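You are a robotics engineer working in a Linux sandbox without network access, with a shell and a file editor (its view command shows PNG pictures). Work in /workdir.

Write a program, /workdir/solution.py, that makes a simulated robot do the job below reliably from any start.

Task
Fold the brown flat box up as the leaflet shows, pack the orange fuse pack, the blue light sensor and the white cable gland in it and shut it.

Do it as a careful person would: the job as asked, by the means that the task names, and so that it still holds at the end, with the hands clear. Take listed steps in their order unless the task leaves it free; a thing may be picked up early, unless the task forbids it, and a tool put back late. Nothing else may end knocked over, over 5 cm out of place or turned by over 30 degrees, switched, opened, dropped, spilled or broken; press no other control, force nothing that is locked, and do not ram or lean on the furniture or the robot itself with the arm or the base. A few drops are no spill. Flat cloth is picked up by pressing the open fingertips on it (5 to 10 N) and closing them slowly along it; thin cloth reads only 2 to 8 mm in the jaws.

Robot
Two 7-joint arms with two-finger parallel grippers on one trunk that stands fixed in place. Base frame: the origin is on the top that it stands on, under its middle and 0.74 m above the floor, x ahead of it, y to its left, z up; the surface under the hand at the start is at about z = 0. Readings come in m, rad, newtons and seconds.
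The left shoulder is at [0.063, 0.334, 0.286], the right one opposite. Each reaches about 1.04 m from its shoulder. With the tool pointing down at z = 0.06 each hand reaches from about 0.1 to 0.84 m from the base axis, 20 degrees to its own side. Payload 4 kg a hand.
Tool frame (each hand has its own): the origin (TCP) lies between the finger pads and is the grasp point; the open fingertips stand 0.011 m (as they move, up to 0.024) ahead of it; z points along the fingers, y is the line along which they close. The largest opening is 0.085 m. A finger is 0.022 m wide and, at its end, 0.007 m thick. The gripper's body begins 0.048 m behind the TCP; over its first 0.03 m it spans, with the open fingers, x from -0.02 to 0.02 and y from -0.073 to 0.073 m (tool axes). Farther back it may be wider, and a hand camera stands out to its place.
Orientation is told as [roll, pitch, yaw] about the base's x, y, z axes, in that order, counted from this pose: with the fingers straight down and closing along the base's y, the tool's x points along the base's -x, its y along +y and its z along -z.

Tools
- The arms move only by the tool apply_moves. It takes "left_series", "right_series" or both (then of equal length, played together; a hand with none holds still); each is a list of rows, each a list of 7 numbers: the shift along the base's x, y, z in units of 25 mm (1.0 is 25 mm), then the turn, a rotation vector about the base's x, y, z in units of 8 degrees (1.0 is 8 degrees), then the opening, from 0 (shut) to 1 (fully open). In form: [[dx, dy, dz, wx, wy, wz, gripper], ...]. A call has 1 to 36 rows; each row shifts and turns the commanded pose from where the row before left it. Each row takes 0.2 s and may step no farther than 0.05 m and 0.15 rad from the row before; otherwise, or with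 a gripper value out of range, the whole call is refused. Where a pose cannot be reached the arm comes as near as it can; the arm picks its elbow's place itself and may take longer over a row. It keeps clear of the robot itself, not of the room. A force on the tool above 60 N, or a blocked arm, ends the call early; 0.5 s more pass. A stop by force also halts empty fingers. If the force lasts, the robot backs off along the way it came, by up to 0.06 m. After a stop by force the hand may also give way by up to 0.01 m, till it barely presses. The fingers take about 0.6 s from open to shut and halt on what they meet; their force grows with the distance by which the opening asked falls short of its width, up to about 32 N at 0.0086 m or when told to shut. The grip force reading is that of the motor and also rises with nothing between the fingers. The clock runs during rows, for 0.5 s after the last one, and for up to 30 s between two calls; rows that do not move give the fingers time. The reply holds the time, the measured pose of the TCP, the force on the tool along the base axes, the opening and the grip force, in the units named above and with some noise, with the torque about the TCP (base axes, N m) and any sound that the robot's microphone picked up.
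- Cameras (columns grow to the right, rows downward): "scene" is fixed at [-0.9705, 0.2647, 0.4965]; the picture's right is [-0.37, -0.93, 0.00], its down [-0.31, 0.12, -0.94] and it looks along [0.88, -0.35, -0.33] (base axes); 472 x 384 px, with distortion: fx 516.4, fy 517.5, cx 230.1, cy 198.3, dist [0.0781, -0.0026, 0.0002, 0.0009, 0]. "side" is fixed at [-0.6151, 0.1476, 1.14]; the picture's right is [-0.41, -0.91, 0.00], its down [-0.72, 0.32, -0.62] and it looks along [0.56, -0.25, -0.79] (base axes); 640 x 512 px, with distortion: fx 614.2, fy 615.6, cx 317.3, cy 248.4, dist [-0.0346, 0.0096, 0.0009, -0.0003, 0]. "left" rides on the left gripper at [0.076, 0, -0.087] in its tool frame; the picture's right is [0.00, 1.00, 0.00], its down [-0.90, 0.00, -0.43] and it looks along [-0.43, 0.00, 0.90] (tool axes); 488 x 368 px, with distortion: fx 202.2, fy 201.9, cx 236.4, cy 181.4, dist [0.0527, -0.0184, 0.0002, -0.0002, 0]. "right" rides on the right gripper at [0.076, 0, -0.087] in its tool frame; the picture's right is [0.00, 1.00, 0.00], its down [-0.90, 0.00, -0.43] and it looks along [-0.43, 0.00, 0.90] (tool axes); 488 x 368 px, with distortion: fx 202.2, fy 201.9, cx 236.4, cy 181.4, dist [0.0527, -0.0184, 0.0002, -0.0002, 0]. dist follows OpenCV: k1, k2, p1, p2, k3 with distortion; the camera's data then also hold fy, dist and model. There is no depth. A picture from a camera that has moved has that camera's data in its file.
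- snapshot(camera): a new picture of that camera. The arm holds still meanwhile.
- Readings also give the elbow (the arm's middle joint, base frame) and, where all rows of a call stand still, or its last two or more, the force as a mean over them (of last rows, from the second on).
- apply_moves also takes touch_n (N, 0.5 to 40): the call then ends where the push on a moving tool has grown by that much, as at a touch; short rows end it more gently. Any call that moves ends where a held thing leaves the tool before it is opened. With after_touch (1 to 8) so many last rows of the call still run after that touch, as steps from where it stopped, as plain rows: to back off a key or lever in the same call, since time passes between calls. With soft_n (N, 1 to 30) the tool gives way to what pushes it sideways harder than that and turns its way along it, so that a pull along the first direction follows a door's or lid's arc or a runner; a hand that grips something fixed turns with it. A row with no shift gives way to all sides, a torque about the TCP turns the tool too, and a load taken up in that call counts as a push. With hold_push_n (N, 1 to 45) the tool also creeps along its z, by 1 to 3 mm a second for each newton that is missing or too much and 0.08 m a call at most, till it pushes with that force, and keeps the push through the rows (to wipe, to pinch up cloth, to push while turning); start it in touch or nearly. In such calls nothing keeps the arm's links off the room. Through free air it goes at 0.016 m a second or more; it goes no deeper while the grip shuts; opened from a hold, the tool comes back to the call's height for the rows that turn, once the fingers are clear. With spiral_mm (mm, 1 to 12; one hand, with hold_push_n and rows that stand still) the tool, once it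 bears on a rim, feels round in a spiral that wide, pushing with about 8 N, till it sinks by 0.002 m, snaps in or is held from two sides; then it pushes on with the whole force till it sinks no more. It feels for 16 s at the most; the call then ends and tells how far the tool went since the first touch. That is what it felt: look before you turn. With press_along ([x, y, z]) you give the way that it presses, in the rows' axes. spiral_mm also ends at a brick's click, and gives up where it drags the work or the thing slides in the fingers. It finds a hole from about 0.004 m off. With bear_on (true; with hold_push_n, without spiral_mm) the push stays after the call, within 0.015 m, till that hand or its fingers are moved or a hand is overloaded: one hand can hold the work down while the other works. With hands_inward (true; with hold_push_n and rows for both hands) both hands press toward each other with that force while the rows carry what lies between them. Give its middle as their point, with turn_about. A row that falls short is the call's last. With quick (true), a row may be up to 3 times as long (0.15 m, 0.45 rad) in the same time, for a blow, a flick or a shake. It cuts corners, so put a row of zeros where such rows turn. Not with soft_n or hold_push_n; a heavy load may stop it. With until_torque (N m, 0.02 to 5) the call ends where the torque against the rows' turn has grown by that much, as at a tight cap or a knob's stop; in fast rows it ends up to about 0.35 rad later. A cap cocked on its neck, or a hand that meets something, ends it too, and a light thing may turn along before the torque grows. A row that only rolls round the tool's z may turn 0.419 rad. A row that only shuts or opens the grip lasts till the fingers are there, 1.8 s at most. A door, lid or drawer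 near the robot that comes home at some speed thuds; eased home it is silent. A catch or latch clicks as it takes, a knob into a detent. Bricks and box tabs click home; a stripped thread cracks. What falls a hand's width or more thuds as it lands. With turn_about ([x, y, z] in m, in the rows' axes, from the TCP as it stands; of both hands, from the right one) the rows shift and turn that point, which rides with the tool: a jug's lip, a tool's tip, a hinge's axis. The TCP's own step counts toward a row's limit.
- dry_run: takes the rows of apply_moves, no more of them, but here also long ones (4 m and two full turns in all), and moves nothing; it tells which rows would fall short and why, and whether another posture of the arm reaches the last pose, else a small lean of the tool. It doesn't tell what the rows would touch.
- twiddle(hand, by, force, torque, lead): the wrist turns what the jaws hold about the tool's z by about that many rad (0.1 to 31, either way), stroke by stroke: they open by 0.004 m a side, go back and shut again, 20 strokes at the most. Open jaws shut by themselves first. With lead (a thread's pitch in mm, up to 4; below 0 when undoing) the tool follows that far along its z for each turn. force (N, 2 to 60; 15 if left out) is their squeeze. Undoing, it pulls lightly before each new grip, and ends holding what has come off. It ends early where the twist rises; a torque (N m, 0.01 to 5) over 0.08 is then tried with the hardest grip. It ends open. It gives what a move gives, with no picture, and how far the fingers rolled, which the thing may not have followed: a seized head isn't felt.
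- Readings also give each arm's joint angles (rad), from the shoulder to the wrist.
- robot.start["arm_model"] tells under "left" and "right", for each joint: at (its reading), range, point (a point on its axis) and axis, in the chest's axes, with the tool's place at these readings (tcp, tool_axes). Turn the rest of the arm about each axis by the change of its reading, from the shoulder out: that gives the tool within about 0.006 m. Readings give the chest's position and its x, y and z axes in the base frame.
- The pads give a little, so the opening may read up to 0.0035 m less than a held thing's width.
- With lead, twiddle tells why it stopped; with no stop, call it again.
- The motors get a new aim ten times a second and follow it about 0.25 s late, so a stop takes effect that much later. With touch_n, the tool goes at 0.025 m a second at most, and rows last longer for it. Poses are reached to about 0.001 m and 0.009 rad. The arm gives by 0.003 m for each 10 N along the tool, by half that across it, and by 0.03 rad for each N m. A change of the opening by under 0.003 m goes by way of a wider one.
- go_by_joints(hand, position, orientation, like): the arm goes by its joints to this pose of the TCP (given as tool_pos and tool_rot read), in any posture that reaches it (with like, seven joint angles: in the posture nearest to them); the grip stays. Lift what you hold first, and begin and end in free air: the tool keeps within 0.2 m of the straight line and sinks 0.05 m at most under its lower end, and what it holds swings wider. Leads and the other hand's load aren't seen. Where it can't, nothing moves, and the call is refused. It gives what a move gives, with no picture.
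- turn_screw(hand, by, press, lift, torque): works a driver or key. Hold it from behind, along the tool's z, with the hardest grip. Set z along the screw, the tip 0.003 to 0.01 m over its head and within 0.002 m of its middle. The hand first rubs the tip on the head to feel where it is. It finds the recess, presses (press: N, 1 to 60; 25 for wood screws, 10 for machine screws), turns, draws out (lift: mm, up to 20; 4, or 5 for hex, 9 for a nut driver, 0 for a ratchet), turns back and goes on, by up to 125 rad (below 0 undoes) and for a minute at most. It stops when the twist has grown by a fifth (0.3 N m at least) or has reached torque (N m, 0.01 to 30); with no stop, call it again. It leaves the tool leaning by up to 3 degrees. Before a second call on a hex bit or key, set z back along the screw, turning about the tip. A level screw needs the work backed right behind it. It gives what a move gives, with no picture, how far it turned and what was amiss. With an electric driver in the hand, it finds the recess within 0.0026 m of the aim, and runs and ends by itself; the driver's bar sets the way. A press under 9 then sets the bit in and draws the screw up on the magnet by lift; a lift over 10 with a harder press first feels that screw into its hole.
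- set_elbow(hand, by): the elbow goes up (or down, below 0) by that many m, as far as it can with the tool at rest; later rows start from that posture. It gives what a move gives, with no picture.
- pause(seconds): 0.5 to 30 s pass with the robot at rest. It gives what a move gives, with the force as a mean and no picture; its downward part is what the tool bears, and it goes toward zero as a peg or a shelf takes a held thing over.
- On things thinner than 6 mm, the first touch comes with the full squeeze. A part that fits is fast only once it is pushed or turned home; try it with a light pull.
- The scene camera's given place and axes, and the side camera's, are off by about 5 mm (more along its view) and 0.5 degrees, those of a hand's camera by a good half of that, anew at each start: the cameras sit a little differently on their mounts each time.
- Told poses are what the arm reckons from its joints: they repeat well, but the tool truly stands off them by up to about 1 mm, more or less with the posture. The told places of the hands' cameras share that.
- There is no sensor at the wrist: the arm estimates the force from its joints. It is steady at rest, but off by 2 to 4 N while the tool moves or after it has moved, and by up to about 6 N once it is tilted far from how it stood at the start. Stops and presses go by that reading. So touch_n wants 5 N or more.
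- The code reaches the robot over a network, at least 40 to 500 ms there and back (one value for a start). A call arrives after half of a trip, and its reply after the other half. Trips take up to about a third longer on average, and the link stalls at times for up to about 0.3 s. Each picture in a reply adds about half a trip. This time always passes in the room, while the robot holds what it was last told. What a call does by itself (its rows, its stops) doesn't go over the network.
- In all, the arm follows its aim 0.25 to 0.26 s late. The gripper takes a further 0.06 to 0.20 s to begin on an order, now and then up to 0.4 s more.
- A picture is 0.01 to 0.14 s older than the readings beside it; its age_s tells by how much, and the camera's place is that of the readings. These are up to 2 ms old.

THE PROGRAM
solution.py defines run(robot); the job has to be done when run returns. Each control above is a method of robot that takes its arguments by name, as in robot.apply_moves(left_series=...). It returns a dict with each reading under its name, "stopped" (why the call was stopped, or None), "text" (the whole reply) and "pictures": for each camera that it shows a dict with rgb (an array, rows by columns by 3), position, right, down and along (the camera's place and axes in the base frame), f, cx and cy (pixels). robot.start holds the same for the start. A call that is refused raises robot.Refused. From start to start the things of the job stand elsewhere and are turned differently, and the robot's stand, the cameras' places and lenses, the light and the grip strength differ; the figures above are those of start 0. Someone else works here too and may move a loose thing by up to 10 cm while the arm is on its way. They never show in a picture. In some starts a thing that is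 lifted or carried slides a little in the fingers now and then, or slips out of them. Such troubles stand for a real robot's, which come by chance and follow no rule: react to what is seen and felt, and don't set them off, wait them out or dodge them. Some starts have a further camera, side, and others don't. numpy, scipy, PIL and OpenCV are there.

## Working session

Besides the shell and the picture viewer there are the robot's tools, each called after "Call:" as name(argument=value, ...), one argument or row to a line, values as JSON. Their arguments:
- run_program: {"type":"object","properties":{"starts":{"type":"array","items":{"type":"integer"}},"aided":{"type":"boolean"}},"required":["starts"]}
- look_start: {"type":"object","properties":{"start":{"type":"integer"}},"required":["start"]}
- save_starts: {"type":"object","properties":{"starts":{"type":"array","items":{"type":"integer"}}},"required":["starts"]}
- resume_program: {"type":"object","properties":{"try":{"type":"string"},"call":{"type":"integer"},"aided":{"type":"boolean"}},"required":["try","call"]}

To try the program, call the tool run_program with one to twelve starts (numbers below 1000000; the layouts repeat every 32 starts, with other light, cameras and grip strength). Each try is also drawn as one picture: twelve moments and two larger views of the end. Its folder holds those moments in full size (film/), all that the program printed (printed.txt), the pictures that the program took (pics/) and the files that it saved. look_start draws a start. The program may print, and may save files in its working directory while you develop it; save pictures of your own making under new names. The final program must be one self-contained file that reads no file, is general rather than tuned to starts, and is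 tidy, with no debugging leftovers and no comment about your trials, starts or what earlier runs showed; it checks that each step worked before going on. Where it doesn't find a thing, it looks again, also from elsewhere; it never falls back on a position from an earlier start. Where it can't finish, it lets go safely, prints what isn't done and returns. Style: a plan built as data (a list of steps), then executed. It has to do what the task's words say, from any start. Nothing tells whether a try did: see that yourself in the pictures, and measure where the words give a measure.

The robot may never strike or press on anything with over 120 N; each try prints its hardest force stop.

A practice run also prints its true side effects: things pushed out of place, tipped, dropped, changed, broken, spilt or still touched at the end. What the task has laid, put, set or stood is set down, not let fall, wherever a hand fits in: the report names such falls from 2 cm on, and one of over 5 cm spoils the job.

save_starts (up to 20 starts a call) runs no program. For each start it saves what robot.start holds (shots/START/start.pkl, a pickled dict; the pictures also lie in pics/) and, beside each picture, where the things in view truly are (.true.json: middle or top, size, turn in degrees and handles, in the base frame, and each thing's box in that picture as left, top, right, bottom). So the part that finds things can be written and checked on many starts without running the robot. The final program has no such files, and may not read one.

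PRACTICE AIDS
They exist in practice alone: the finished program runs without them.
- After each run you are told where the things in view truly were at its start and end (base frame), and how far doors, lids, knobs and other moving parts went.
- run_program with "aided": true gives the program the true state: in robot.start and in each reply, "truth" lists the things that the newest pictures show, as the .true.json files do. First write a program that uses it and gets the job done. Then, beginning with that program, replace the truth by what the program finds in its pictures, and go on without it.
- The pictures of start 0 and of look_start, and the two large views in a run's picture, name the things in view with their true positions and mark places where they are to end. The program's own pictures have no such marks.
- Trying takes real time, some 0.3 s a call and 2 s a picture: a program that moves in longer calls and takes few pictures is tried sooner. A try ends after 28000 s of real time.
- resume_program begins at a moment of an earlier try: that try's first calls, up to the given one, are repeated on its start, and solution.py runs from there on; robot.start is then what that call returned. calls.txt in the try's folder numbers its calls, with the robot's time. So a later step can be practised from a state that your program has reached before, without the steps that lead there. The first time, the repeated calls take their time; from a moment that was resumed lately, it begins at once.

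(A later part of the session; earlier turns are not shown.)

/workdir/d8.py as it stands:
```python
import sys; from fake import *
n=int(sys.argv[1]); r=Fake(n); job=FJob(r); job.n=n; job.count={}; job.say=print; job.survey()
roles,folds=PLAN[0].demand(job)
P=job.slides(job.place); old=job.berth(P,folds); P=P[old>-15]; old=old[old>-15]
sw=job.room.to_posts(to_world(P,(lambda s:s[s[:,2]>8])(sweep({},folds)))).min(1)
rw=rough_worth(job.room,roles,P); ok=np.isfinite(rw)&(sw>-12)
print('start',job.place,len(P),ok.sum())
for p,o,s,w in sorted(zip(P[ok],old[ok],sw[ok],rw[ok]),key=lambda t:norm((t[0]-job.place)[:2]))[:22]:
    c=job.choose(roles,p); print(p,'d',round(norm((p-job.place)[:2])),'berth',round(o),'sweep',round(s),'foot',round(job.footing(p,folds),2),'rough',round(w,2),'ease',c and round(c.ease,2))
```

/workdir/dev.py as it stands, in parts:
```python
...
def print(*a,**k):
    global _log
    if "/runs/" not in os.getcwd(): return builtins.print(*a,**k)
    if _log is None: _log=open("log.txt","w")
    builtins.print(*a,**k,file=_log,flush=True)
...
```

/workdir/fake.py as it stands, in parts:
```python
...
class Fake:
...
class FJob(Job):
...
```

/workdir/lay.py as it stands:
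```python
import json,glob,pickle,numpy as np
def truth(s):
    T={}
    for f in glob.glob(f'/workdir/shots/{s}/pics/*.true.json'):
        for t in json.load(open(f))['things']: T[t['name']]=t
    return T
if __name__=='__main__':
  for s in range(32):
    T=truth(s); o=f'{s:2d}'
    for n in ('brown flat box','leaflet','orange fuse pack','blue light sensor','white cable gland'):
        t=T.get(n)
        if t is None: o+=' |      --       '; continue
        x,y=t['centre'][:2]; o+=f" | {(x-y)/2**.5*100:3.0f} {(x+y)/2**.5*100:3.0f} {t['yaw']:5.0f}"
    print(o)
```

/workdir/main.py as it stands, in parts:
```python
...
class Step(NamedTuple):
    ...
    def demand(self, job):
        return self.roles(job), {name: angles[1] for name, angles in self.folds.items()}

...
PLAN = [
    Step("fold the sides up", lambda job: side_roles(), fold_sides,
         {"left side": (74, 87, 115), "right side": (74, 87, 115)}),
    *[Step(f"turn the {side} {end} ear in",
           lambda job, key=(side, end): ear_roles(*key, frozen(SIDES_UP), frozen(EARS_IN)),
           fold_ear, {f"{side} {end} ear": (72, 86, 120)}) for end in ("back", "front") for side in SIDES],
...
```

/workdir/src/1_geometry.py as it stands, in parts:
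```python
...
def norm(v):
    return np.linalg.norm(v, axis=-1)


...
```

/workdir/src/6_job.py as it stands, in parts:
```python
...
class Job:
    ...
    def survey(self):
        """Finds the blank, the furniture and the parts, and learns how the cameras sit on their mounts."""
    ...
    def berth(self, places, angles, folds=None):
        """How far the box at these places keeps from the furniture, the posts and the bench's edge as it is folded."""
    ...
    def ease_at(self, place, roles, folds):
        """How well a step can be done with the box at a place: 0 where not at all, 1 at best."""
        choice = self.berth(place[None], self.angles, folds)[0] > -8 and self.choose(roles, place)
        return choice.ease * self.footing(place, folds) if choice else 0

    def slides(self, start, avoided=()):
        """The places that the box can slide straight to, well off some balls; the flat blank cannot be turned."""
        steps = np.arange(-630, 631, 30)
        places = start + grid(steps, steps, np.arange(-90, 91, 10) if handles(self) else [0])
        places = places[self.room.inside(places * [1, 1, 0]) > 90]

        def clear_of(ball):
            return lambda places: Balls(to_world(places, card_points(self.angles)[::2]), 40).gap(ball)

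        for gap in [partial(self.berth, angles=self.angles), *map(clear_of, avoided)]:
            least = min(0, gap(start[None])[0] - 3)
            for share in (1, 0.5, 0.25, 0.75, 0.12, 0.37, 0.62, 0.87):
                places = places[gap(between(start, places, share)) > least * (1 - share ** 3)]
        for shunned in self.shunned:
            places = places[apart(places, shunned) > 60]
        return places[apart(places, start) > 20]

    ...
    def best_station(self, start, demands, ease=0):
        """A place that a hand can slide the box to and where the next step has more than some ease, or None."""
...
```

```bash
cd /workdir && sed -i 's/steps = np.arange(-630, 631, 30)/steps = np.arange(-630, 631, 30 if handles(self) else 15)/' src/6_job.py && ./build && python3 d8.py 8 && cat > d9.py <<'EOF'
import sys; from fake import *
for n in map(int,sys.argv[1:]):
    t0=time.time(); r=Fake(n); job=FJob(r); job.n=n; job.count={}; job.say=print; job.survey(); d=[PLAN[0].demand(job)]
    here=job.ease_at(job.place,*d[0]); g=None if here>0.3 else job.best_station(job.place,d,here+0.1 if here else 0)
    print(n,'here',round(float(here),2),'' if g is None else f'-> d {norm((g-job.place)[:2]):.0f} ease {job.ease_at(g,*d[0]):.2f} berth {job.berth(g[None],{},d[0][1])[0]:.0f}',f'{time.time()-t0:.0f}s',end=' | ',flush=True)
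EOF
(python3 d9.py $(seq 0 15) > f_a.txt 2>&1 &); python3 d9.py $(seq 16 31) > f_b.txt 2>&1; sleep 8; cat f_a.txt; echo; cat f_b.txt
```

```text
start [ 162. -143. -178.] 267 18
[ 102. -218. -178.] d 96 berth -12 sweep 5 foot 1.0 rough -0.09 ease None
[ 102. -233. -178.] d 108 berth -11 sweep 2 foot 1.0 rough -0.32 ease None
[ 177.  127. -178.] d 270 berth 5 sweep -12 foot 1.0 rough 0.66 ease 0.35
[ 177.  142. -178.] d 285 berth -9 sweep -6 foot 1.0 rough 0.69 ease 0.75
[ 102. -443. -178.] d 306 berth -5 sweep 10 foot 1.0 rough -0.31 ease 0.02
[ 102. -458. -178.] d 321 berth -5 sweep 14 foot 1.0 rough -0.2 ease 0.13
[ 102. -473. -178.] d 335 berth -4 sweep 14 foot 1.0 rough -0.23 ease 0.1
[ 102.  187. -178.] d 335 berth -12 sweep -3 foot 1.0 rough 0.48 ease 0.64
[  87.  187. -178.] d 338 berth -13 sweep 1 foot 1.0 rough 0.41 ease 0.57
[ 117. -488. -178.] d 348 berth -13 sweep 4 foot 1.0 rough -0.08 ease 0.26
[ 102. -488. -178.] d 350 berth 0 sweep 18 foot 1.0 rough -0.2 ease 0.13
[ 102.  202. -178.] d 350 berth -5 sweep 12 foot 1.0 rough 0.23 ease 0.47
[  87.  202. -178.] d 353 berth 2 sweep 15 foot 1.0 rough 0.23 ease 0.39
[ 102.  217. -178.] d 365 berth -5 sweep 10 foot 1.0 rough 0.05 ease 0.3
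[  87.  217. -178.] d 368 berth 10 sweep 25 foot 1.0 rough 0.05 ease 0.22
[  72.  217. -178.] d 371 berth 5 sweep 35 foot 1.0 rough -0.02 ease 0.15
[ 102.  232. -178.] d 380 berth -4 sweep 9 foot 1.0 rough -0.17 ease 0.07
[  87.  232. -178.] d 382 berth 11 sweep 24 foot 1.0 rough -0.2 ease 0.05
0 here 0.0 -> d 171 ease 0.99 berth 3 2s | 1 here 0.0 -> d 124 ease 1.00 berth 33 2s | 2 here 0.88  0s | 3 here 0.46  0s | 4 here 1.0  0s | 5 here 0.0 -> d 315 ease 0.70 berth 16 4s | 6 here 1.0  0s | 7 here 0.87  0s | 8 here 0.0 -> d 353 ease 0.39 berth 2 3s | 9 here 0.0 -> d 208 ease 0.74 berth 48 2s | 10 here 0.96  0s | 11 here 0.0 -> d 85 ease 1.00 berth 18 2s | 12 here 0.3  0s | 13 here 0.0 -> d 212 ease 1.00 berth 31 2s | 14 here 0.96  0s | 15 here 1.0  0s | 
16 here 1.0  0s | 17 here 1.0  0s | 18 here 1.0  0s | 19 here 0.0 -> d 171 ease 0.98 berth 70 2s | 20 here 0.1 -> d 47 ease 0.72 berth 14 2s | 21 here 0.0 -> d 127 ease 0.98 berth 7 3s | 22 here 0.0 -> d 54 ease 0.98 berth 4 3s | 23 here 0.0 -> d 75 ease 1.00 berth 29 2s | 24 here 0.0 -> d 87 ease 1.00 berth 30 2s | 25 here 0.0 -> d 64 ease 1.00 berth 61 2s | 26 here 0.0 -> d 75 ease 1.00 berth 15 2s | 27 here 0.0 -> d 75 ease 1.00 berth 33 2s | 28 here 1.0  0s | 29 here 1.0  0s | 30 here 0.0 -> d 101 ease 1.00 berth 45 2s | 31 here 0.98  0s | 
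```

```bash
cd /workdir && (python3 fake.py 8 22 0 > f_a.txt 2>&1 &) ; python3 fake.py 5 21 31 > f_b.txt 2>&1; sleep 10; sed 's/np.float64//g' f_a.txt f_b.txt | cut -c1-160; python3 unused.py; awk 'length>120' main.py; cp main.py main_082.py; cp main.py solution.py
```

```text
8 OK {'park': 3, 'slide': 10, 'ease': (0.21)} {'joint': 10, 'room': 19, 'arms': 9} t=1073 cpu=62
22 OK {'park': 1, 'slide': 4, 'ease': (0.43)} {'joint': 18, 'room': 22, 'arms': 10} t=853 cpu=51
0 OK {'park': 3, 'slide': 5, 'ease': (0.81)} {'joint': 27, 'room': 30, 'arms': 11} t=919 cpu=84
5 OK {'park': 6, 'slide': 10, 'ease': (0.5)} {'joint': 11, 'room': 13, 'arms': 16} t=1221 cpu=120
21 OK {'park': 1, 'slide': 4, 'ease': (0.57)} {'joint': 21, 'room': 31, 'arms': 4} t=844 cpu=45
31 OK {'park': 2, 'slide': 2, 'ease': (0.4)} {'joint': 11, 'room': 32, 'arms': 2} t=861 cpu=57
unused def run
```

Call:
run_program(
  starts=[192,193,194,195,196,197,198,199,232,201,229,264],
)

```text
start 192: the program ran to its end; ended at 1020 s after 458 calls; force stops 0; side effects: none; picture: runs/082_start192/film.png
truly, at the start (base frame, m): brown flat box middle [0.148, -0.138, 0.002], turned 80.0 degrees; orange fuse pack middle [0.448, -0.462, 0.009], turned -142.0 degrees; brown flat box inside top [0.146, -0.138, 0.003], turned 80.0 degrees; blue light sensor middle [0.272, -0.449, 0.009], turned -65.0 degrees; white cable gland middle [0.348, -0.423, 0.01], turned -54.0 degrees; leaflet middle [0.39, 0.096, 0.133], turned -47.0 degrees; brown flat box inner wall middle [0.31, -0.166, 0.002], turned to -0.0 degrees (shut 90.0, open 0.0); brown flat box right front ear middle [0.274, -0.036, 0.002], turned to -0.0 degrees (shut 90.0, open 0.0); brown flat box wall top middle [0.282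, -0.161, 0.002], turned to -0.0 degrees (shut 90.0, open 0.0); brown flat box front wall middle [0.253, -0.156, 0.002], turned to -0.0 degrees (shut 90.0, open 0.0)
truly, at the end (base frame, m): brown flat box middle [0.42, -0.281, 0.002], turned 48.0 degrees; orange fuse pack middle [0.398, -0.31, 0.012], turned -132.0 degrees; blue light sensor middle [0.444, -0.258, 0.012], turned -132.0 degrees; white cable gland middle [0.392, -0.255, 0.013], turned -42.0 degrees; brown flat box wall top middle [0.478, -0.334, 0.053], turned to 88.3 degrees (shut 90.0, open 0.0); brown flat box front wall middle [0.48, -0.336, 0.027], turned to 89.4 degrees (shut 90.0, open 0.0); brown flat box inner wall middle [0.475, -0.331, 0.028], turned to 90.9 degrees (shut 90.0, open 0.0); brown flat box lid middle [0.416, -0.277, 0.05], turned to 93.0 degrees (shut 90.0, open 0.0); brown flat box lid flap middle [0.472, -0.329, 0.026], turned to 87.1 degrees (shut 90.0, open 0.0); brown flat box back wall middle [0.359, -0.226, 0.027], turned to 89.2 degrees (shut 90.0, open 0.0); brown flat box left front ear middle [0.433, -0.383, 0.027], turned to 89.6 degrees (shut 90.0, open 0.0); brown flat box right front ear middle [0.523, -0.284, 0.027], turned to 89.6 degrees (shut 90.0, open 0.0); brown flat box left back ear middle [0.316, -0.278, 0.027], turned to 90.0 degrees (shut 90.0, open 0.0); brown flat box right back ear middle [0.408, -0.178, 0.027], turned to 89.5 degrees (shut 90.0, open 0.0); brown flat box left lid wing middle [0.357, -0.345, 0.03], turned to 97.2 degrees (shut 90.0, open 0.0); brown flat box right lid wing middle [0.478, -0.213, 0.03], turned to 97.3 degrees (shut 90.0, open 0.0)
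truly, parts that move: brown flat box inner wall turns from 90 (shut) to 0 (open) degrees: -0 at the start, -0 to 108.7 on the way, 90.9 at the end; brown flat box right front ear turns from 90 (shut) to 0 (open) degrees: -0 at the start, -38.1 to 148.5 on the way, 89.6 at the end; brown flat box wall top turns from 90 (shut) to 0 (open) degrees: -0 at the start, -0 to 98.3 on the way, 88.3 at the end; brown flat box front wall turns from 90 (shut) to 0 (open) degrees: -0 at the start, -0.2 to 90.6 on the way, 89.4 at the end; brown flat box back wall turns from 90 (shut) to 0 (open) degrees: -0 at the start, -0.2 to 90.5 on the way, 89.2 at the end; brown flat box left side turns from 90 (shut) to 0 (open) degrees: 0 at the start, 0 to 155.3 on the way, 89.8 at the end; brown flat box right side turns from 90 (shut) to 0 (open) degrees: 0 at the start, 0 to 151.3 on the way, 89.1 at the end; brown flat box left back ear turns from 90 (shut) to 0 (open) degrees: 0 at the start, -52.5 to 155.1 on the way, 90 at the end
done: fold the sides up
done: turn the left back ear in
done: turn the right back ear in
done: turn the left front ear in
done: turn the right front ear in
done: crease the front wall
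done: roll the inner wall in and lock its tabs
done: see that the left back ear is still in
done: see that the right back ear is still in
done: fold the lid's left wing
done: fold the lid's right wing
done: fold the lid's flap
done: fold the back wall up
done: pack the orange fuse pack
done: pack the blue light sensor
done: pack the white cable gland
done: shut the lid

start 193: the program ran to its end; ended at 1087 s after 474 calls; force stops 0; side effects: none; picture: runs/082_start193/film.png
truly, at the start (base frame, m): brown flat box middle [0.217, -0.406, 0.002], turned 42.0 degrees; orange fuse pack middle [0.401, -0.614, 0.009], turned 144.0 degrees; brown flat box inside top [0.216, -0.404, 0.003], turned 42.0 degrees; blue light sensor middle [0.43, -0.51, 0.009], turned -157.0 degrees; white cable gland middle [0.586, -0.514, 0.01], turned -26.0 degrees; leaflet middle [0.585, -0.146, 0.133], turned -40.0 degrees; brown flat box inner wall middle [0.327, -0.528, 0.002], turned to -0.0 degrees (shut 90.0, open 0.0); brown flat box wall top middle [0.308, -0.507, 0.002], turned to -0.0 degrees (shut 90.0, open 0.0); brown flat box right front ear middle [0.38, -0.404, 0.002], turned to -0.0 degrees (shut 90.0, open 0.0); brown flat box front wall middle [0.289, -0.486, 0.002], turned to -0.0 degrees (shut 90.0, open 0.0); brown flat box left front ear middle [0.198, -0.567, 0.002], turned to -0.0 degrees (shut 90.0, open 0.0); brown flat box right side middle [0.308, -0.324, 0.002], turned to 0.0 degrees (shut 90.0, open 0.0); brown flat box left side middle [0.126, -0.487, 0.002], turned to -0.0 degrees (shut 90.0, open 0.0)
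truly, at the end (base frame, m): brown flat box middle [0.35, -0.31, 0.002], turned 42.0 degrees; orange fuse pack middle [0.322, -0.338, 0.012], turned -138.0 degrees; brown flat box inside top [0.349, -0.308, 0.003], turned 42.0 degrees; blue light sensor middle [0.376, -0.288, 0.012], turned -138.0 degrees; white cable gland middle [0.329, -0.281, 0.013], turned 132.0 degrees; brown flat box wall top middle [0.403, -0.368, 0.053], turned to 86.0 degrees (shut 90.0, open 0.0); brown flat box front wall middle [0.405, -0.37, 0.027], turned to 89.5 degrees (shut 90.0, open 0.0); brown flat box lid middle [0.345, -0.304, 0.051], turned to 93.7 degrees (shut 90.0, open 0.0); brown flat box inner wall middle [0.4, -0.365, 0.028], turned to 93.2 degrees (shut 90.0, open 0.0); brown flat box lid flap middle [0.397, -0.362, 0.028], turned to 86.1 degrees (shut 90.0, open 0.0); brown flat box back wall middle [0.294, -0.248, 0.027], turned to 87.6 degrees (shut 90.0, open 0.0); brown flat box right front ear middle [0.452, -0.322, 0.027], turned to 89.6 degrees (shut 90.0, open 0.0); brown flat box left front ear middle [0.353, -0.413, 0.027], turned to 89.6 degrees (shut 90.0, open 0.0); brown flat box left back ear middle [0.247, -0.297, 0.027], turned to 89.5 degrees (shut 90.0, open 0.0); brown flat box right back ear middle [0.347, -0.206, 0.027], turned to 89.5 degrees (shut 90.0, open 0.0); brown flat box left lid wing middle [0.281, -0.366, 0.031], turned to 98.5 degrees (shut 90.0, open 0.0)
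truly, parts that move: brown flat box inner wall turns from 90 (shut) to 0 (open) degrees: -0 at the start, -0 to 111.5 on the way, 93.2 at the end; brown flat box wall top turns from 90 (shut) to 0 (open) degrees: -0 at the start, -0 to 98.2 on the way, 86 at the end; brown flat box right front ear turns from 90 (shut) to 0 (open) degrees: -0 at the start, -25.6 to 149.7 on the way, 89.6 at the end; brown flat box front wall turns from 90 (shut) to 0 (open) degrees: -0 at the start, -0.1 to 90.6 on the way, 89.5 at the end; brown flat box left front ear turns from 90 (shut) to 0 (open) degrees: -0 at the start, -39.3 to 147.7 on the way, 89.6 at the end; brown flat box right side turns from 90 (shut) to 0 (open) degrees: 0 at the start, 0 to 147.3 on the way, 90.1 at the end; brown flat box left side turns from 90 (shut) to 0 (open) degrees: -0 at the start, -0 to 151.6 on the way, 90 at the end; brown flat box right back ear turns from 90 (shut) to 0 (open) degrees: 0 at the start, -25.9 to 148.4 on the way, 89.5 at the end
done: fold the sides up
done: turn the left back ear in
done: turn the right back ear in
done: turn the left front ear in
done: turn the right front ear in
done: crease the front wall
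done: roll the inner wall in and lock its tabs
done: see that the left back ear is still in
done: see that the right back ear is still in
done: fold the lid's left wing
done: fold the lid's right wing
done: fold the lid's flap
done: fold the back wall up
moving the orange fuse pack: stopped in row 16 (right hand): the held thing left the tool; the commanded pose is now the measured one
done: pack the orange fuse pack
done: pack the blue light sensor
done: pack the white cable gland
done: shut the lid

start 194: the program ran to its end; ended at 968 s after 428 calls; force stops 0; side effects: none; picture: runs/082_start194/film.png
truly, at the start (base frame, m): brown flat box middle [0.296, -0.373, 0.002], turned 41.0 degrees; orange fuse pack middle [0.434, -0.719, 0.009], turned 135.0 degrees; brown flat box inside top [0.295, -0.372, 0.003], turned 41.0 degrees; blue light sensor middle [0.637, -0.531, 0.009], turned -9.0 degrees; white cable gland middle [0.514, -0.445, 0.01], turned 10.0 degrees; leaflet middle [0.411, -0.048, 0.133], turned -38.0 degrees; brown flat box inner wall middle [0.403, -0.498, 0.002], turned to -0.0 degrees (shut 90.0, open 0.0); brown flat box wall top middle [0.385, -0.477, 0.002], turned to -0.0 degrees (shut 90.0, open 0.0); brown flat box front wall middle [0.366, -0.455, 0.002], turned to -0.0 degrees (shut 90.0, open 0.0); brown flat box left front ear middle [0.273, -0.534, 0.002], turned to -0.0 degrees (shut 90.0, open 0.0); brown flat box right front ear middle [0.459, -0.376, 0.002], turned to -0.0 degrees (shut 90.0, open 0.0); brown flat box right back ear middle [0.32, -0.213, 0.002], turned to 0.0 degrees (shut 90.0, open 0.0); brown flat box right lid wing middle [0.243, -0.139, 0.002], turned to 0.0 degrees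 (shut 90.0, open 0.0); brown flat box right side middle [0.389, -0.294, 0.002], turned to 0.0 degrees (shut 90.0, open 0.0); brown flat box left side middle [0.203, -0.453, 0.002], turned to 0.0 degrees (shut 90.0, open 0.0); brown flat box lid middle [0.16, -0.214, 0.002], turned to 0.0 degrees (shut 90.0, open 0.0)
truly, at the end (base frame, m): brown flat box middle [0.405, -0.355, 0.002], turned 36.0 degrees; orange fuse pack middle [0.372, -0.382, 0.012], turned 36.0 degrees; brown flat box inside top [0.404, -0.354, 0.003], turned 36.0 degrees; blue light sensor middle [0.434, -0.337, 0.012], turned -143.0 degrees; white cable gland middle [0.381, -0.325, 0.013], turned -54.0 degrees; brown flat box wall top middle [0.451, -0.418, 0.053], turned to 86.1 degrees (shut 90.0, open 0.0); brown flat box front wall middle [0.453, -0.421, 0.027], turned to 89.4 degrees (shut 90.0, open 0.0); brown flat box lid middle [0.401, -0.35, 0.05], turned to 93.7 degrees (shut 90.0, open 0.0); brown flat box inner wall middle [0.449, -0.415, 0.028], turned to 93.1 degrees (shut 90.0, open 0.0); brown flat box lid flap middle [0.446, -0.412, 0.026], turned to 86.2 degrees (shut 90.0, open 0.0); brown flat box back wall middle [0.356, -0.289, 0.027], turned to 88.4 degrees (shut 90.0, open 0.0); brown flat box right front ear middle [0.505, -0.378, 0.027], turned to 89.6 degrees (shut 90.0, open 0.0); brown flat box left front ear middle [0.397, -0.458, 0.027], turned to 89.6 degrees (shut 90.0, open 0.0); brown flat box right back ear middle [0.413, -0.251, 0.027], turned to 89.5 degrees (shut 90.0, open 0.0); brown flat box left back ear middle [0.303, -0.332, 0.027], turned to 89.5 degrees (shut 90.0, open 0.0); brown flat box right lid wing middle [0.474, -0.299, 0.03], turned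 to 96.5 degrees (shut 90.0, open 0.0)
truly, parts that move: brown flat box inner wall turns from 90 (shut) to 0 (open) degrees: -0 at the start, -0 to 108.9 on the way, 93.1 at the end; brown flat box wall top turns from 90 (shut) to 0 (open) degrees: -0 at the start, -0 to 98.1 on the way, 86.1 at the end; brown flat box front wall turns from 90 (shut) to 0 (open) degrees: -0 at the start, -0.1 to 90.7 on the way, 89.4 at the end; brown flat box left front ear turns from 90 (shut) to 0 (open) degrees: -0 at the start, -39.6 to 145.6 on the way, 89.6 at the end; brown flat box right front ear turns from 90 (shut) to 0 (open) degrees: -0 at the start, -26.4 to 148.5 on the way, 89.6 at the end; brown flat box right back ear turns from 90 (shut) to 0 (open) degrees: 0 at the start, -26.7 to 149.2 on the way, 89.5 at the end; brown flat box right lid wing turns from 90 (shut) to 0 (open) degrees: 0 at the start, -0.1 to 164.7 on the way, 96.5 at the end; brown flat box right side turns from 90 (shut) to 0 (open) degrees: 0 at the start, 0 to 147.6 on the way, 89.1 at the end
done: fold the sides up
done: turn the left back ear in
done: turn the right back ear in
done: turn the left front ear in
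done: turn the right front ear in
done: crease the front wall
done: roll the inner wall in and lock its tabs
done: see that the left back ear is still in
done: see that the right back ear is still in
done: fold the lid's left wing
done: fold the lid's right wing
done: fold the lid's flap
done: fold the back wall up
done: pack the orange fuse pack
done: pack the blue light sensor
done: pack the white cable gland
done: shut the lid

start 195: the program ran to its end; ended at 897 s after 424 calls; force stops 0; side effects: none; picture: runs/082_start195/film.png
truly, at the start (base frame, m): brown flat box middle [0.32, -0.283, 0.002], turned 70.0 degrees; orange fuse pack middle [0.241, -0.525, 0.009], turned -79.0 degrees; brown flat box inside top [0.318, -0.283, 0.003], turned 70.0 degrees; blue light sensor middle [0.439, -0.61, 0.009], turned -159.0 degrees; white cable gland middle [0.485, -0.511, 0.01], turned -52.0 degrees; leaflet middle [0.451, -0.013, 0.133], turned -32.0 degrees; brown flat box right front ear middle [0.462, -0.205, 0.002], turned to -0.0 degrees (shut 90.0, open 0.0); brown flat box right side middle [0.361, -0.168, 0.002], turned to 0.0 degrees (shut 90.0, open 0.0); brown flat box left front ear middle [0.38, -0.434, 0.002], turned to -0.0 degrees (shut 90.0, open 0.0); brown flat box inner wall middle [0.475, -0.339, 0.002], turned to -0.0 degrees (shut 90.0, open 0.0); brown flat box wall top middle [0.448, -0.329, 0.002], turned to -0.0 degrees (shut 90.0, open 0.0); brown flat box front wall middle [0.421, -0.32, 0.002], turned to -0.0 degrees (shut 90.0, open 0.0); brown flat box right back ear middle [0.261, -0.132, 0.002], turned to 0.0 degrees (shut 90.0, open 0.0); brown flat box left side middle [0.278, -0.398, 0.002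], turned to 0.0 degrees (shut 90.0, open 0.0)
truly, at the end (base frame, m): brown flat box middle [0.433, -0.331, 0.002], turned 39.0 degrees; orange fuse pack middle [0.402, -0.362, 0.012], turned -141.0 degrees; brown flat box inside top [0.432, -0.33, 0.003], turned 39.0 degrees; blue light sensor middle [0.462, -0.313, 0.012], turned -141.0 degrees; white cable gland middle [0.409, -0.302, 0.013], turned -50.0 degrees; brown flat box wall top middle [0.483, -0.392, 0.053], turned to 87.8 degrees (shut 90.0, open 0.0); brown flat box front wall middle [0.485, -0.395, 0.027], turned to 89.4 degrees (shut 90.0, open 0.0); brown flat box lid middle [0.429, -0.326, 0.049], turned to 94.7 degrees (shut 90.0, open 0.0); brown flat box inner wall middle [0.481, -0.389, 0.028], turned to 91.4 degrees (shut 90.0, open 0.0); brown flat box lid flap middle [0.478, -0.386, 0.025], turned to 85.0 degrees (shut 90.0, open 0.0); brown flat box back wall middle [0.381, -0.267, 0.027], turned to 87.7 degrees (shut 90.0, open 0.0); brown flat box left front ear middle [0.431, -0.435, 0.027], turned to 89.6 degrees (shut 90.0, open 0.0); brown flat box right front ear middle [0.535, -0.35, 0.027], turned to 89.6 degrees (shut 90.0, open 0.0); brown flat box left back ear middle [0.331, -0.313, 0.027], turned to 89.5 degrees (shut 90.0, open 0.0); brown flat box right back ear middle [0.437, -0.227, 0.027], turned to 89.5 degrees (shut 90.0, open 0.0); brown flat box left lid wing middle [0.361, -0.384, 0.03], turned to 97.5 degrees (shut 90.0, open 0.0)
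truly, parts that move: brown flat box right front ear turns from 90 (shut) to 0 (open) degrees: -0 at the start, -32.7 to 149 on the way, 89.6 at the end; brown flat box right side turns from 90 (shut) to 0 (open) degrees: 0 at the start, -0.1 to 149.8 on the way, 90 at the end; brown flat box left front ear turns from 90 (shut) to 0 (open) degrees: -0 at the start, -51.1 to 146 on the way, 89.6 at the end; brown flat box inner wall turns from 90 (shut) to 0 (open) degrees: -0 at the start, -0 to 110.3 on the way, 91.4 at the end; brown flat box wall top turns from 90 (shut) to 0 (open) degrees: -0 at the start, -0 to 98.3 on the way, 87.8 at the end; brown flat box front wall turns from 90 (shut) to 0 (open) degrees: -0 at the start, -0.1 to 90.6 on the way, 89.4 at the end; brown flat box right back ear turns from 90 (shut) to 0 (open) degrees: 0 at the start, -33.1 to 148.4 on the way, 89.5 at the end; brown flat box left side turns from 90 (shut) to 0 (open) degrees: 0 at the start, 0 to 155 on the way, 89.8 at the end
done: fold the sides up
done: turn the left back ear in
done: turn the right back ear in
done: turn the left front ear in
done: turn the right front ear in
done: crease the front wall
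done: roll the inner wall in and lock its tabs
done: see that the left back ear is still in
done: see that the right back ear is still in
done: fold the lid's left wing
done: fold the lid's right wing
done: fold the lid's flap
done: fold the back wall up
done: pack the orange fuse pack
done: pack the blue light sensor
done: pack the white cable gland
done: shut the lid

start 196: the program ran to its end; ended at 974 s after 432 calls; force stops 0; side effects: none; picture: runs/082_start196/film.png
truly, at the start (base frame, m): brown flat box middle [0.288, -0.399, 0.002], turned 79.0 degrees; orange fuse pack middle [0.414, -0.663, 0.009], turned 160.0 degrees; brown flat box inside top [0.287, -0.399, 0.003], turned 79.0 degrees; blue light sensor middle [0.535, -0.418, 0.009], turned 75.0 degrees; white cable gland middle [0.476, -0.554, 0.01], turned 7.0 degrees; leaflet middle [0.49, -0.08, 0.133], turned -62.0 degrees; brown flat box left front ear middle [0.369, -0.54, 0.002], turned to -0.0 degrees (shut 90.0, open 0.0); brown flat box left side middle [0.264, -0.519, 0.002], turned to 0.0 degrees (shut 90.0, open 0.0); brown flat box wall top middle [0.422, -0.426, 0.002], turned to -0.0 degrees (shut 90.0, open 0.0); brown flat box front wall middle [0.393, -0.42, 0.002], turned to -0.0 degrees (shut 90.0, open 0.0); brown flat box inner wall middle [0.45, -0.432, 0.002], turned to -0.0 degrees (shut 90.0, open 0.0); brown flat box right side middle [0.312, -0.279, 0.002], turned to 0.0 degrees (shut 90.0, open 0.0); brown flat box right front ear middle [0.418, -0.301, 0.002], turned to -0.0 degrees (shut 90.0, open 0.0); brown flat box right back ear middle [0.208, -0.259, 0.002], turned to 0.0 degrees (shut 90.0, open 0.0); brown flat box left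 back ear middle [0.159, -0.498, 0.002], turned to 0.0 degrees (shut 90.0, open 0.0); brown flat box back wall middle [0.183, -0.378, 0.002], turned to -0.0 degrees (shut 90.0, open 0.0)
truly, at the end (base frame, m): brown flat box middle [0.347, -0.388, 0.002], turned 35.0 degrees; orange fuse pack middle [0.311, -0.417, 0.012], turned 35.0 degrees; brown flat box inside top [0.346, -0.387, 0.003], turned 35.0 degrees; blue light sensor middle [0.384, -0.365, 0.012], turned 34.0 degrees; white cable gland middle [0.323, -0.351, 0.013], turned -55.0 degrees; brown flat box wall top middle [0.392, -0.452, 0.053], turned to 88.4 degrees (shut 90.0, open 0.0); brown flat box front wall middle [0.394, -0.455, 0.027], turned to 89.4 degrees (shut 90.0, open 0.0); brown flat box inner wall middle [0.39, -0.449, 0.028], turned to 90.8 degrees (shut 90.0, open 0.0); brown flat box lid middle [0.343, -0.382, 0.049], turned to 94.8 degrees (shut 90.0, open 0.0); brown flat box lid flap middle [0.387, -0.446, 0.025], turned to 85.0 degrees (shut 90.0, open 0.0); brown flat box back wall middle [0.299, -0.321, 0.027], turned to 87.7 degrees (shut 90.0, open 0.0); brown flat box right front ear middle [0.447, -0.414, 0.027], turned to 89.6 degrees (shut 90.0, open 0.0); brown flat box left front ear middle [0.337, -0.491, 0.027], turned to 89.6 degrees (shut 90.0, open 0.0); brown flat box left back ear middle [0.246, -0.363, 0.027], turned to 89.5 degrees (shut 90.0, open 0.0); brown flat box right back ear middle [0.357, -0.285, 0.027], turned to 89.5 degrees (shut 90.0, open 0.0); brown flat box left lid wing middle [0.271, -0.436, 0.03], turned to 97.1 degrees (shut 90.0, open 0.0)
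truly, parts that move: brown flat box left front ear turns from 90 (shut) to 0 (open) degrees: -0 at the start, -51.4 to 147.3 on the way, 89.6 at the end; brown flat box left side turns from 90 (shut) to 0 (open) degrees: 0 at the start, 0 to 155.1 on the way, 90.3 at the end; brown flat box wall top turns from 90 (shut) to 0 (open) degrees: -0 at the start, -0 to 98.2 on the way, 88.4 at the end; brown flat box front wall turns from 90 (shut) to 0 (open) degrees: -0 at the start, -0.1 to 90.7 on the way, 89.4 at the end; brown flat box inner wall turns from 90 (shut) to 0 (open) degrees: -0 at the start, -0 to 108.7 on the way, 90.8 at the end; brown flat box right side turns from 90 (shut) to 0 (open) degrees: 0 at the start, 0 to 150 on the way, 90.2 at the end; brown flat box right front ear turns from 90 (shut) to 0 (open) degrees: -0 at the start, -33.7 to 152.5 on the way, 89.6 at the end; brown flat box right back ear turns from 90 (shut) to 0 (open) degrees: 0 at the start, -34.2 to 152.4 on the way, 89.5 at the end
done: fold the sides up
done: turn the left back ear in
done: turn the right back ear in
done: turn the left front ear in
done: turn the right front ear in
done: crease the front wall
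done: roll the inner wall in and lock its tabs
done: see that the left back ear is still in
done: see that the right back ear is still in
done: fold the lid's left wing
done: fold the lid's right wing
done: fold the lid's flap
done: fold the back wall up
done: pack the orange fuse pack
done: pack the blue light sensor
done: pack the white cable gland
done: shut the lid

start 197: the program ran to its end; ended at 1360 s after 625 calls; force stops 0; side effects: none; picture: runs/082_start197/film.png
truly, at the start (base frame, m): brown flat box middle [0.01, 0.155, 0.002], turned 8.0 degrees; orange fuse pack middle [0.175, -0.063, 0.009], turned -150.0 degrees; brown flat box inside top [0.01, 0.156, 0.003], turned 8.0 degrees; blue light sensor middle [0.013, -0.137, 0.009], turned -140.0 degrees; white cable gland middle [0.098, -0.168, 0.01], turned -98.0 degrees; leaflet middle [0.328, 0.309, 0.133], turned -89.0 degrees; brown flat box right front ear middle [0.146, 0.065, 0.002], turned to -0.0 degrees (shut 90.0, open 0.0); brown flat box right side middle [0.131, 0.171, 0.002], turned to 0.0 degrees (shut 90.0, open 0.0)
truly, at the end (base frame, m): brown flat box middle [0.363, -0.318, 0.002], turned 21.0 degrees; orange fuse pack middle [0.322, -0.336, 0.012], turned -158.0 degrees; blue light sensor middle [0.395, -0.307, 0.012], turned -159.0 degrees; white cable gland middle [0.349, -0.283, 0.013], turned -69.0 degrees; brown flat box wall top middle [0.391, -0.391, 0.053], turned to 89.6 degrees (shut 90.0, open 0.0); brown flat box front wall middle [0.392, -0.394, 0.027], turned to 89.4 degrees (shut 90.0, open 0.0); brown flat box inner wall middle [0.39, -0.388, 0.028], turned to 89.6 degrees (shut 90.0, open 0.0); brown flat box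 lid middle [0.36, -0.311, 0.05], turned to 94.5 degrees (shut 90.0, open 0.0); brown flat box lid flap middle [0.388, -0.383, 0.026], turned to 85.2 degrees (shut 90.0, open 0.0); brown flat box back wall middle [0.333, -0.241, 0.027], turned to 87.7 degrees (shut 90.0, open 0.0); brown flat box right front ear middle [0.454, -0.367, 0.027], turned to 89.6 degrees (shut 90.0, open 0.0); brown flat box left front ear middle [0.328, -0.416, 0.027], turned to 89.6 degrees (shut 90.0, open 0.0); brown flat box right back ear middle [0.398, -0.22, 0.027], turned to 89.5 degrees (shut 90.0, open 0.0); brown flat box left back ear middle [0.271, -0.27, 0.027], turned to 89.5 degrees (shut 90.0, open 0.0); brown flat box right lid wing middle [0.444, -0.281, 0.03], turned to 97.5 degrees (shut 90.0, open 0.0); brown flat box left lid wing middle [0.278, -0.346, 0.03], turned to 96.7 degrees (shut 90.0, open 0.0)
truly, parts that move: brown flat box right front ear turns from 90 (shut) to 0 (open) degrees: -0 at the start, -57.4 to 147.6 on the way, 89.6 at the end; brown flat box right side turns from 90 (shut) to 0 (open) degrees: 0 at the start, 0 to 156.5 on the way, 89.4 at the end; brown flat box back wall turns from 90 (shut) to 0 (open) degrees: -0 at the start, -0.4 to 90.5 on the way, 87.7 at the end; brown flat box left side turns from 90 (shut) to 0 (open) degrees: 0 at the start, 0 to 150.2 on the way, 89.6 at the end; brown flat box front wall turns from 90 (shut) to 0 (open) degrees: -0 at the start, -0.1 to 90.6 on the way, 89.4 at the end; brown flat box wall top turns from 90 (shut) to 0 (open) degrees: -0 at the start, -0 to 98.3 on the way, 89.6 at the end; brown flat box left back ear turns from 90 (shut) to 0 (open) degrees: 0 at the start, -34.4 to 155.2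 on the way, 89.5 at the end; brown flat box right back ear turns from 90 (shut) to 0 (open) degrees: 0 at the start, -57.7 to 146.9 on the way, 89.5 at the end
done: fold the sides up
done: turn the left back ear in
done: turn the right back ear in
done: turn the left front ear in
done: turn the right front ear in
done: crease the front wall
done: roll the inner wall in and lock its tabs
done: see that the left back ear is still in
done: see that the right back ear is still in
done: fold the lid's left wing
done: fold the lid's right wing
done: fold the lid's flap
done: fold the back wall up
moving the orange fuse pack: stopped in row 8 (right hand): the held thing left the tool; the commanded pose is now the measured one
done: pack the orange fuse pack
done: pack the blue light sensor
done: pack the white cable gland
done: shut the lid

start 198: the program ran to its end; ended at 1012 s after 449 calls; force stops 0; side effects: none; picture: runs/082_start198/film.png
truly, at the start (base frame, m): brown flat box middle [0.279, -0.376, 0.002], turned 56.0 degrees; orange fuse pack middle [0.594, -0.621, 0.009], turned -125.0 degrees; brown flat box inside top [0.277, -0.375, 0.003], turned 56.0 degrees; blue light sensor middle [0.447, -0.625, 0.009], turned 73.0 degrees; white cable gland middle [0.517, -0.524, 0.01], turned -26.0 degrees; leaflet middle [0.568, -0.181, 0.133], turned -55.0 degrees; brown flat box inner wall middle [0.415, -0.468, 0.002], turned to -0.0 degrees (shut 90.0, open 0.0); brown flat box wall top middle [0.392, -0.452, 0.002], turned to -0.0 degrees (shut 90.0, open 0.0); brown flat box left front ear middle [0.3, -0.537, 0.002], turned to -0.0 degrees (shut 90.0, open 0.0); brown flat box front wall middle [0.368, -0.436, 0.002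], turned to -0.0 degrees (shut 90.0, open 0.0); brown flat box right front ear middle [0.436, -0.335, 0.002], turned to -0.0 degrees (shut 90.0, open 0.0); brown flat box left side middle [0.21, -0.477, 0.002], turned to 0.0 degrees (shut 90.0, open 0.0); brown flat box right side middle [0.347, -0.275, 0.002], turned to 0.0 degrees (shut 90.0, open 0.0)
truly, at the end (base frame, m): brown flat box middle [0.411, -0.367, 0.002], turned 38.0 degrees; orange fuse pack middle [0.379, -0.396, 0.012], turned -142.0 degrees; brown flat box inside top [0.41, -0.366, 0.003], turned 38.0 degrees; blue light sensor middle [0.453, -0.34, 0.012], turned 37.0 degrees; white cable gland middle [0.388, -0.336, 0.013], turned -53.0 degrees; brown flat box wall top middle [0.459, -0.429, 0.053], turned to 86.7 degrees (shut 90.0, open 0.0); brown flat box front wall middle [0.461, -0.432, 0.027], turned to 89.4 degrees (shut 90.0, open 0.0); brown flat box inner wall middle [0.457, -0.426, 0.028], turned to 92.5 degrees (shut 90.0, open 0.0); brown flat box lid middle [0.407, -0.361, 0.049], turned to 94.8 degrees (shut 90.0, open 0.0); brown flat box lid flap middle [0.454, -0.423, 0.025], turned to 85.0 degrees (shut 90.0, open 0.0); brown flat box back wall middle [0.361, -0.301, 0.027], turned to 87.7 degrees (shut 90.0, open 0.0); brown flat box left front ear middle [0.406, -0.47, 0.027], turned to 89.6 degrees (shut 90.0, open 0.0); brown flat box right front ear middle [0.513, -0.388, 0.027], turned to 89.6 degrees (shut 90.0, open 0.0); brown flat box left back ear middle [0.31, -0.346, 0.027], turned to 89.5 degrees (shut 90.0, open 0.0); brown flat box right back ear middle [0.418, -0.263, 0.027], turned to 89.5 degrees (shut 90.0, open 0.0); brown flat box left lid wing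 middle [0.337, -0.418, 0.03], turned to 96.6 degrees (shut 90.0, open 0.0)
truly, parts that move: brown flat box inner wall turns from 90 (shut) to 0 (open) degrees: -0 at the start, -0 to 109.7 on the way, 92.5 at the end; brown flat box wall top turns from 90 (shut) to 0 (open) degrees: -0 at the start, -0 to 97.9 on the way, 86.7 at the end; brown flat box left front ear turns from 90 (shut) to 0 (open) degrees: -0 at the start, -50.2 to 142.9 on the way, 89.6 at the end; brown flat box front wall turns from 90 (shut) to 0 (open) degrees: -0 at the start, -0.1 to 90.7 on the way, 89.4 at the end; brown flat box right front ear turns from 90 (shut) to 0 (open) degrees: -0 at the start, -29.7 to 153.1 on the way, 89.6 at the end; brown flat box left side turns from 90 (shut) to 0 (open) degrees: 0 at the start, 0 to 154.7 on the way, 89.8 at the end; brown flat box right side turns from 90 (shut) to 0 (open) degrees: 0 at the start, 0 to 149 on the way, 90 at the end; brown flat box right back ear turns from 90 (shut) to 0 (open) degrees: 0 at the start, -30.2 to 148.1 on the way, 89.5 at the end
done: fold the sides up
done: turn the left back ear in
done: turn the right back ear in
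done: turn the left front ear in
done: turn the right front ear in
done: crease the front wall
done: roll the inner wall in and lock its tabs
done: see that the left back ear is still in
done: see that the right back ear is still in
done: fold the lid's left wing
done: fold the lid's right wing
done: fold the lid's flap
done: fold the back wall up
done: pack the orange fuse pack
done: pack the blue light sensor
done: pack the white cable gland
done: shut the lid

start 199: the program ran to its end; ended at 898 s after 430 calls; force stops 0; side effects: none; picture: runs/082_start199/film.png
truly, at the start (base frame, m): brown flat box middle [0.243, -0.381, 0.002], turned 59.0 degrees; orange fuse pack middle [0.653, -0.532, 0.009], turned -178.0 degrees; brown flat box inside top [0.241, -0.38, 0.003], turned 59.0 degrees; blue light sensor middle [0.516, -0.757, 0.009], turned -86.0 degrees; white cable gland middle [0.565, -0.518, 0.01], turned -37.0 degrees; leaflet middle [0.442, -0.132, 0.133], turned -50.0 degrees; brown flat box inner wall middle [0.384, -0.466, 0.002], turned to -0.0 degrees (shut 90.0, open 0.0); brown flat box wall top middle [0.359, -0.451, 0.002], turned to -0.0 degrees (shut 90.0, open 0.0); brown flat box front wall middle [0.335, -0.437, 0.002], turned to -0.0 degrees (shut 90.0, open 0.0); brown flat box left front ear middle [0.272, -0.541, 0.002], turned to -0.0 degrees (shut 90.0, open 0.0); brown flat box right front ear middle [0.398, -0.332, 0.002], turned to -0.0 degrees (shut 90.0, open 0.0); brown flat box left side middle [0.18, -0.486, 0.002], turned to 0.0 degrees (shut 90.0, open 0.0); brown flat box right side middle [0.306, -0.277, 0.002], turned to 0.0 degrees (shut 90.0, open 0.0)
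truly, at the end (base frame, m): brown flat box middle [0.35, -0.382, 0.002], turned 39.0 degrees; orange fuse pack middle [0.321, -0.409, 0.012], turned -141.0 degrees; brown flat box inside top [0.349, -0.381, 0.003], turned 39.0 degrees; blue light sensor middle [0.382, -0.363, 0.012], turned -141.0 degrees; white cable gland middle [0.325, -0.353, 0.013], turned -52.0 degrees; brown flat box wall top middle [0.4, -0.443, 0.053], turned to 88.2 degrees (shut 90.0, open 0.0); brown flat box front wall middle [0.402, -0.446, 0.027], turned to 89.4 degrees (shut 90.0, open 0.0); brown flat box inner wall middle [0.397, -0.44, 0.028], turned to 91.0 degrees (shut 90.0, open 0.0); brown flat box lid flap middle [0.395, -0.437, 0.025], turned to 86.4 degrees (shut 90.0, open 0.0); brown flat box lid middle [0.346, -0.378, 0.049], turned to 93.6 degrees (shut 90.0, open 0.0); brown flat box left front ear middle [0.347, -0.486, 0.027], turned to 89.6 degrees (shut 90.0, open 0.0); brown flat box back wall middle [0.299, -0.319, 0.027], turned to 88.9 degrees (shut 90.0, open 0.0); brown flat box right front ear middle [0.452, -0.401, 0.027], turned to 89.6 degrees (shut 90.0, open 0.0); brown flat box right back ear middle [0.354, -0.279, 0.027], turned to 89.5 degrees (shut 90.0, open 0.0); brown flat box left back ear middle [0.248, -0.364, 0.027], turned to 89.5 degrees (shut 90.0, open 0.0); brown flat box right lid wing middle [0.418, -0.323, 0.03], turned to 96.6 degrees (shut 90.0, open 0.0)
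truly, parts that move: brown flat box inner wall turns from 90 (shut) to 0 (open) degrees: -0 at the start, -0 to 109.5 on the way, 91 at the end; brown flat box wall top turns from 90 (shut) to 0 (open) degrees: -0 at the start, -0 to 98.1 on the way, 88.2 at the end; brown flat box front wall turns from 90 (shut) to 0 (open) degrees: -0 at the start, -0.1 to 90.6 on the way, 89.4 at the end; brown flat box left front ear turns from 90 (shut) to 0 (open) degrees: -0 at the start, -52.8 to 148.3 on the way, 89.6 at the end; brown flat box right front ear turns from 90 (shut) to 0 (open) degrees: -0 at the start, -29.7 to 154.5 on the way, 89.6 at the end; brown flat box left side turns from 90 (shut) to 0 (open) degrees: 0 at the start, 0 to 155.3 on the way, 89.9 at the end; brown flat box right side turns from 90 (shut) to 0 (open) degrees: 0 at the start, 0 to 149 on the way, 89.3 at the end; brown flat box right back ear turns from 90 (shut) to 0 (open) degrees: 0 at the start, -30.1 to 145.9 on the way, 89.5 at the end
done: fold the sides up
done: turn the left back ear in
done: turn the right back ear in
done: turn the left front ear in
done: turn the right front ear in
done: crease the front wall
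done: roll the inner wall in and lock its tabs
done: see that the left back ear is still in
done: see that the right back ear is still in
done: fold the lid's left wing
done: fold the lid's right wing
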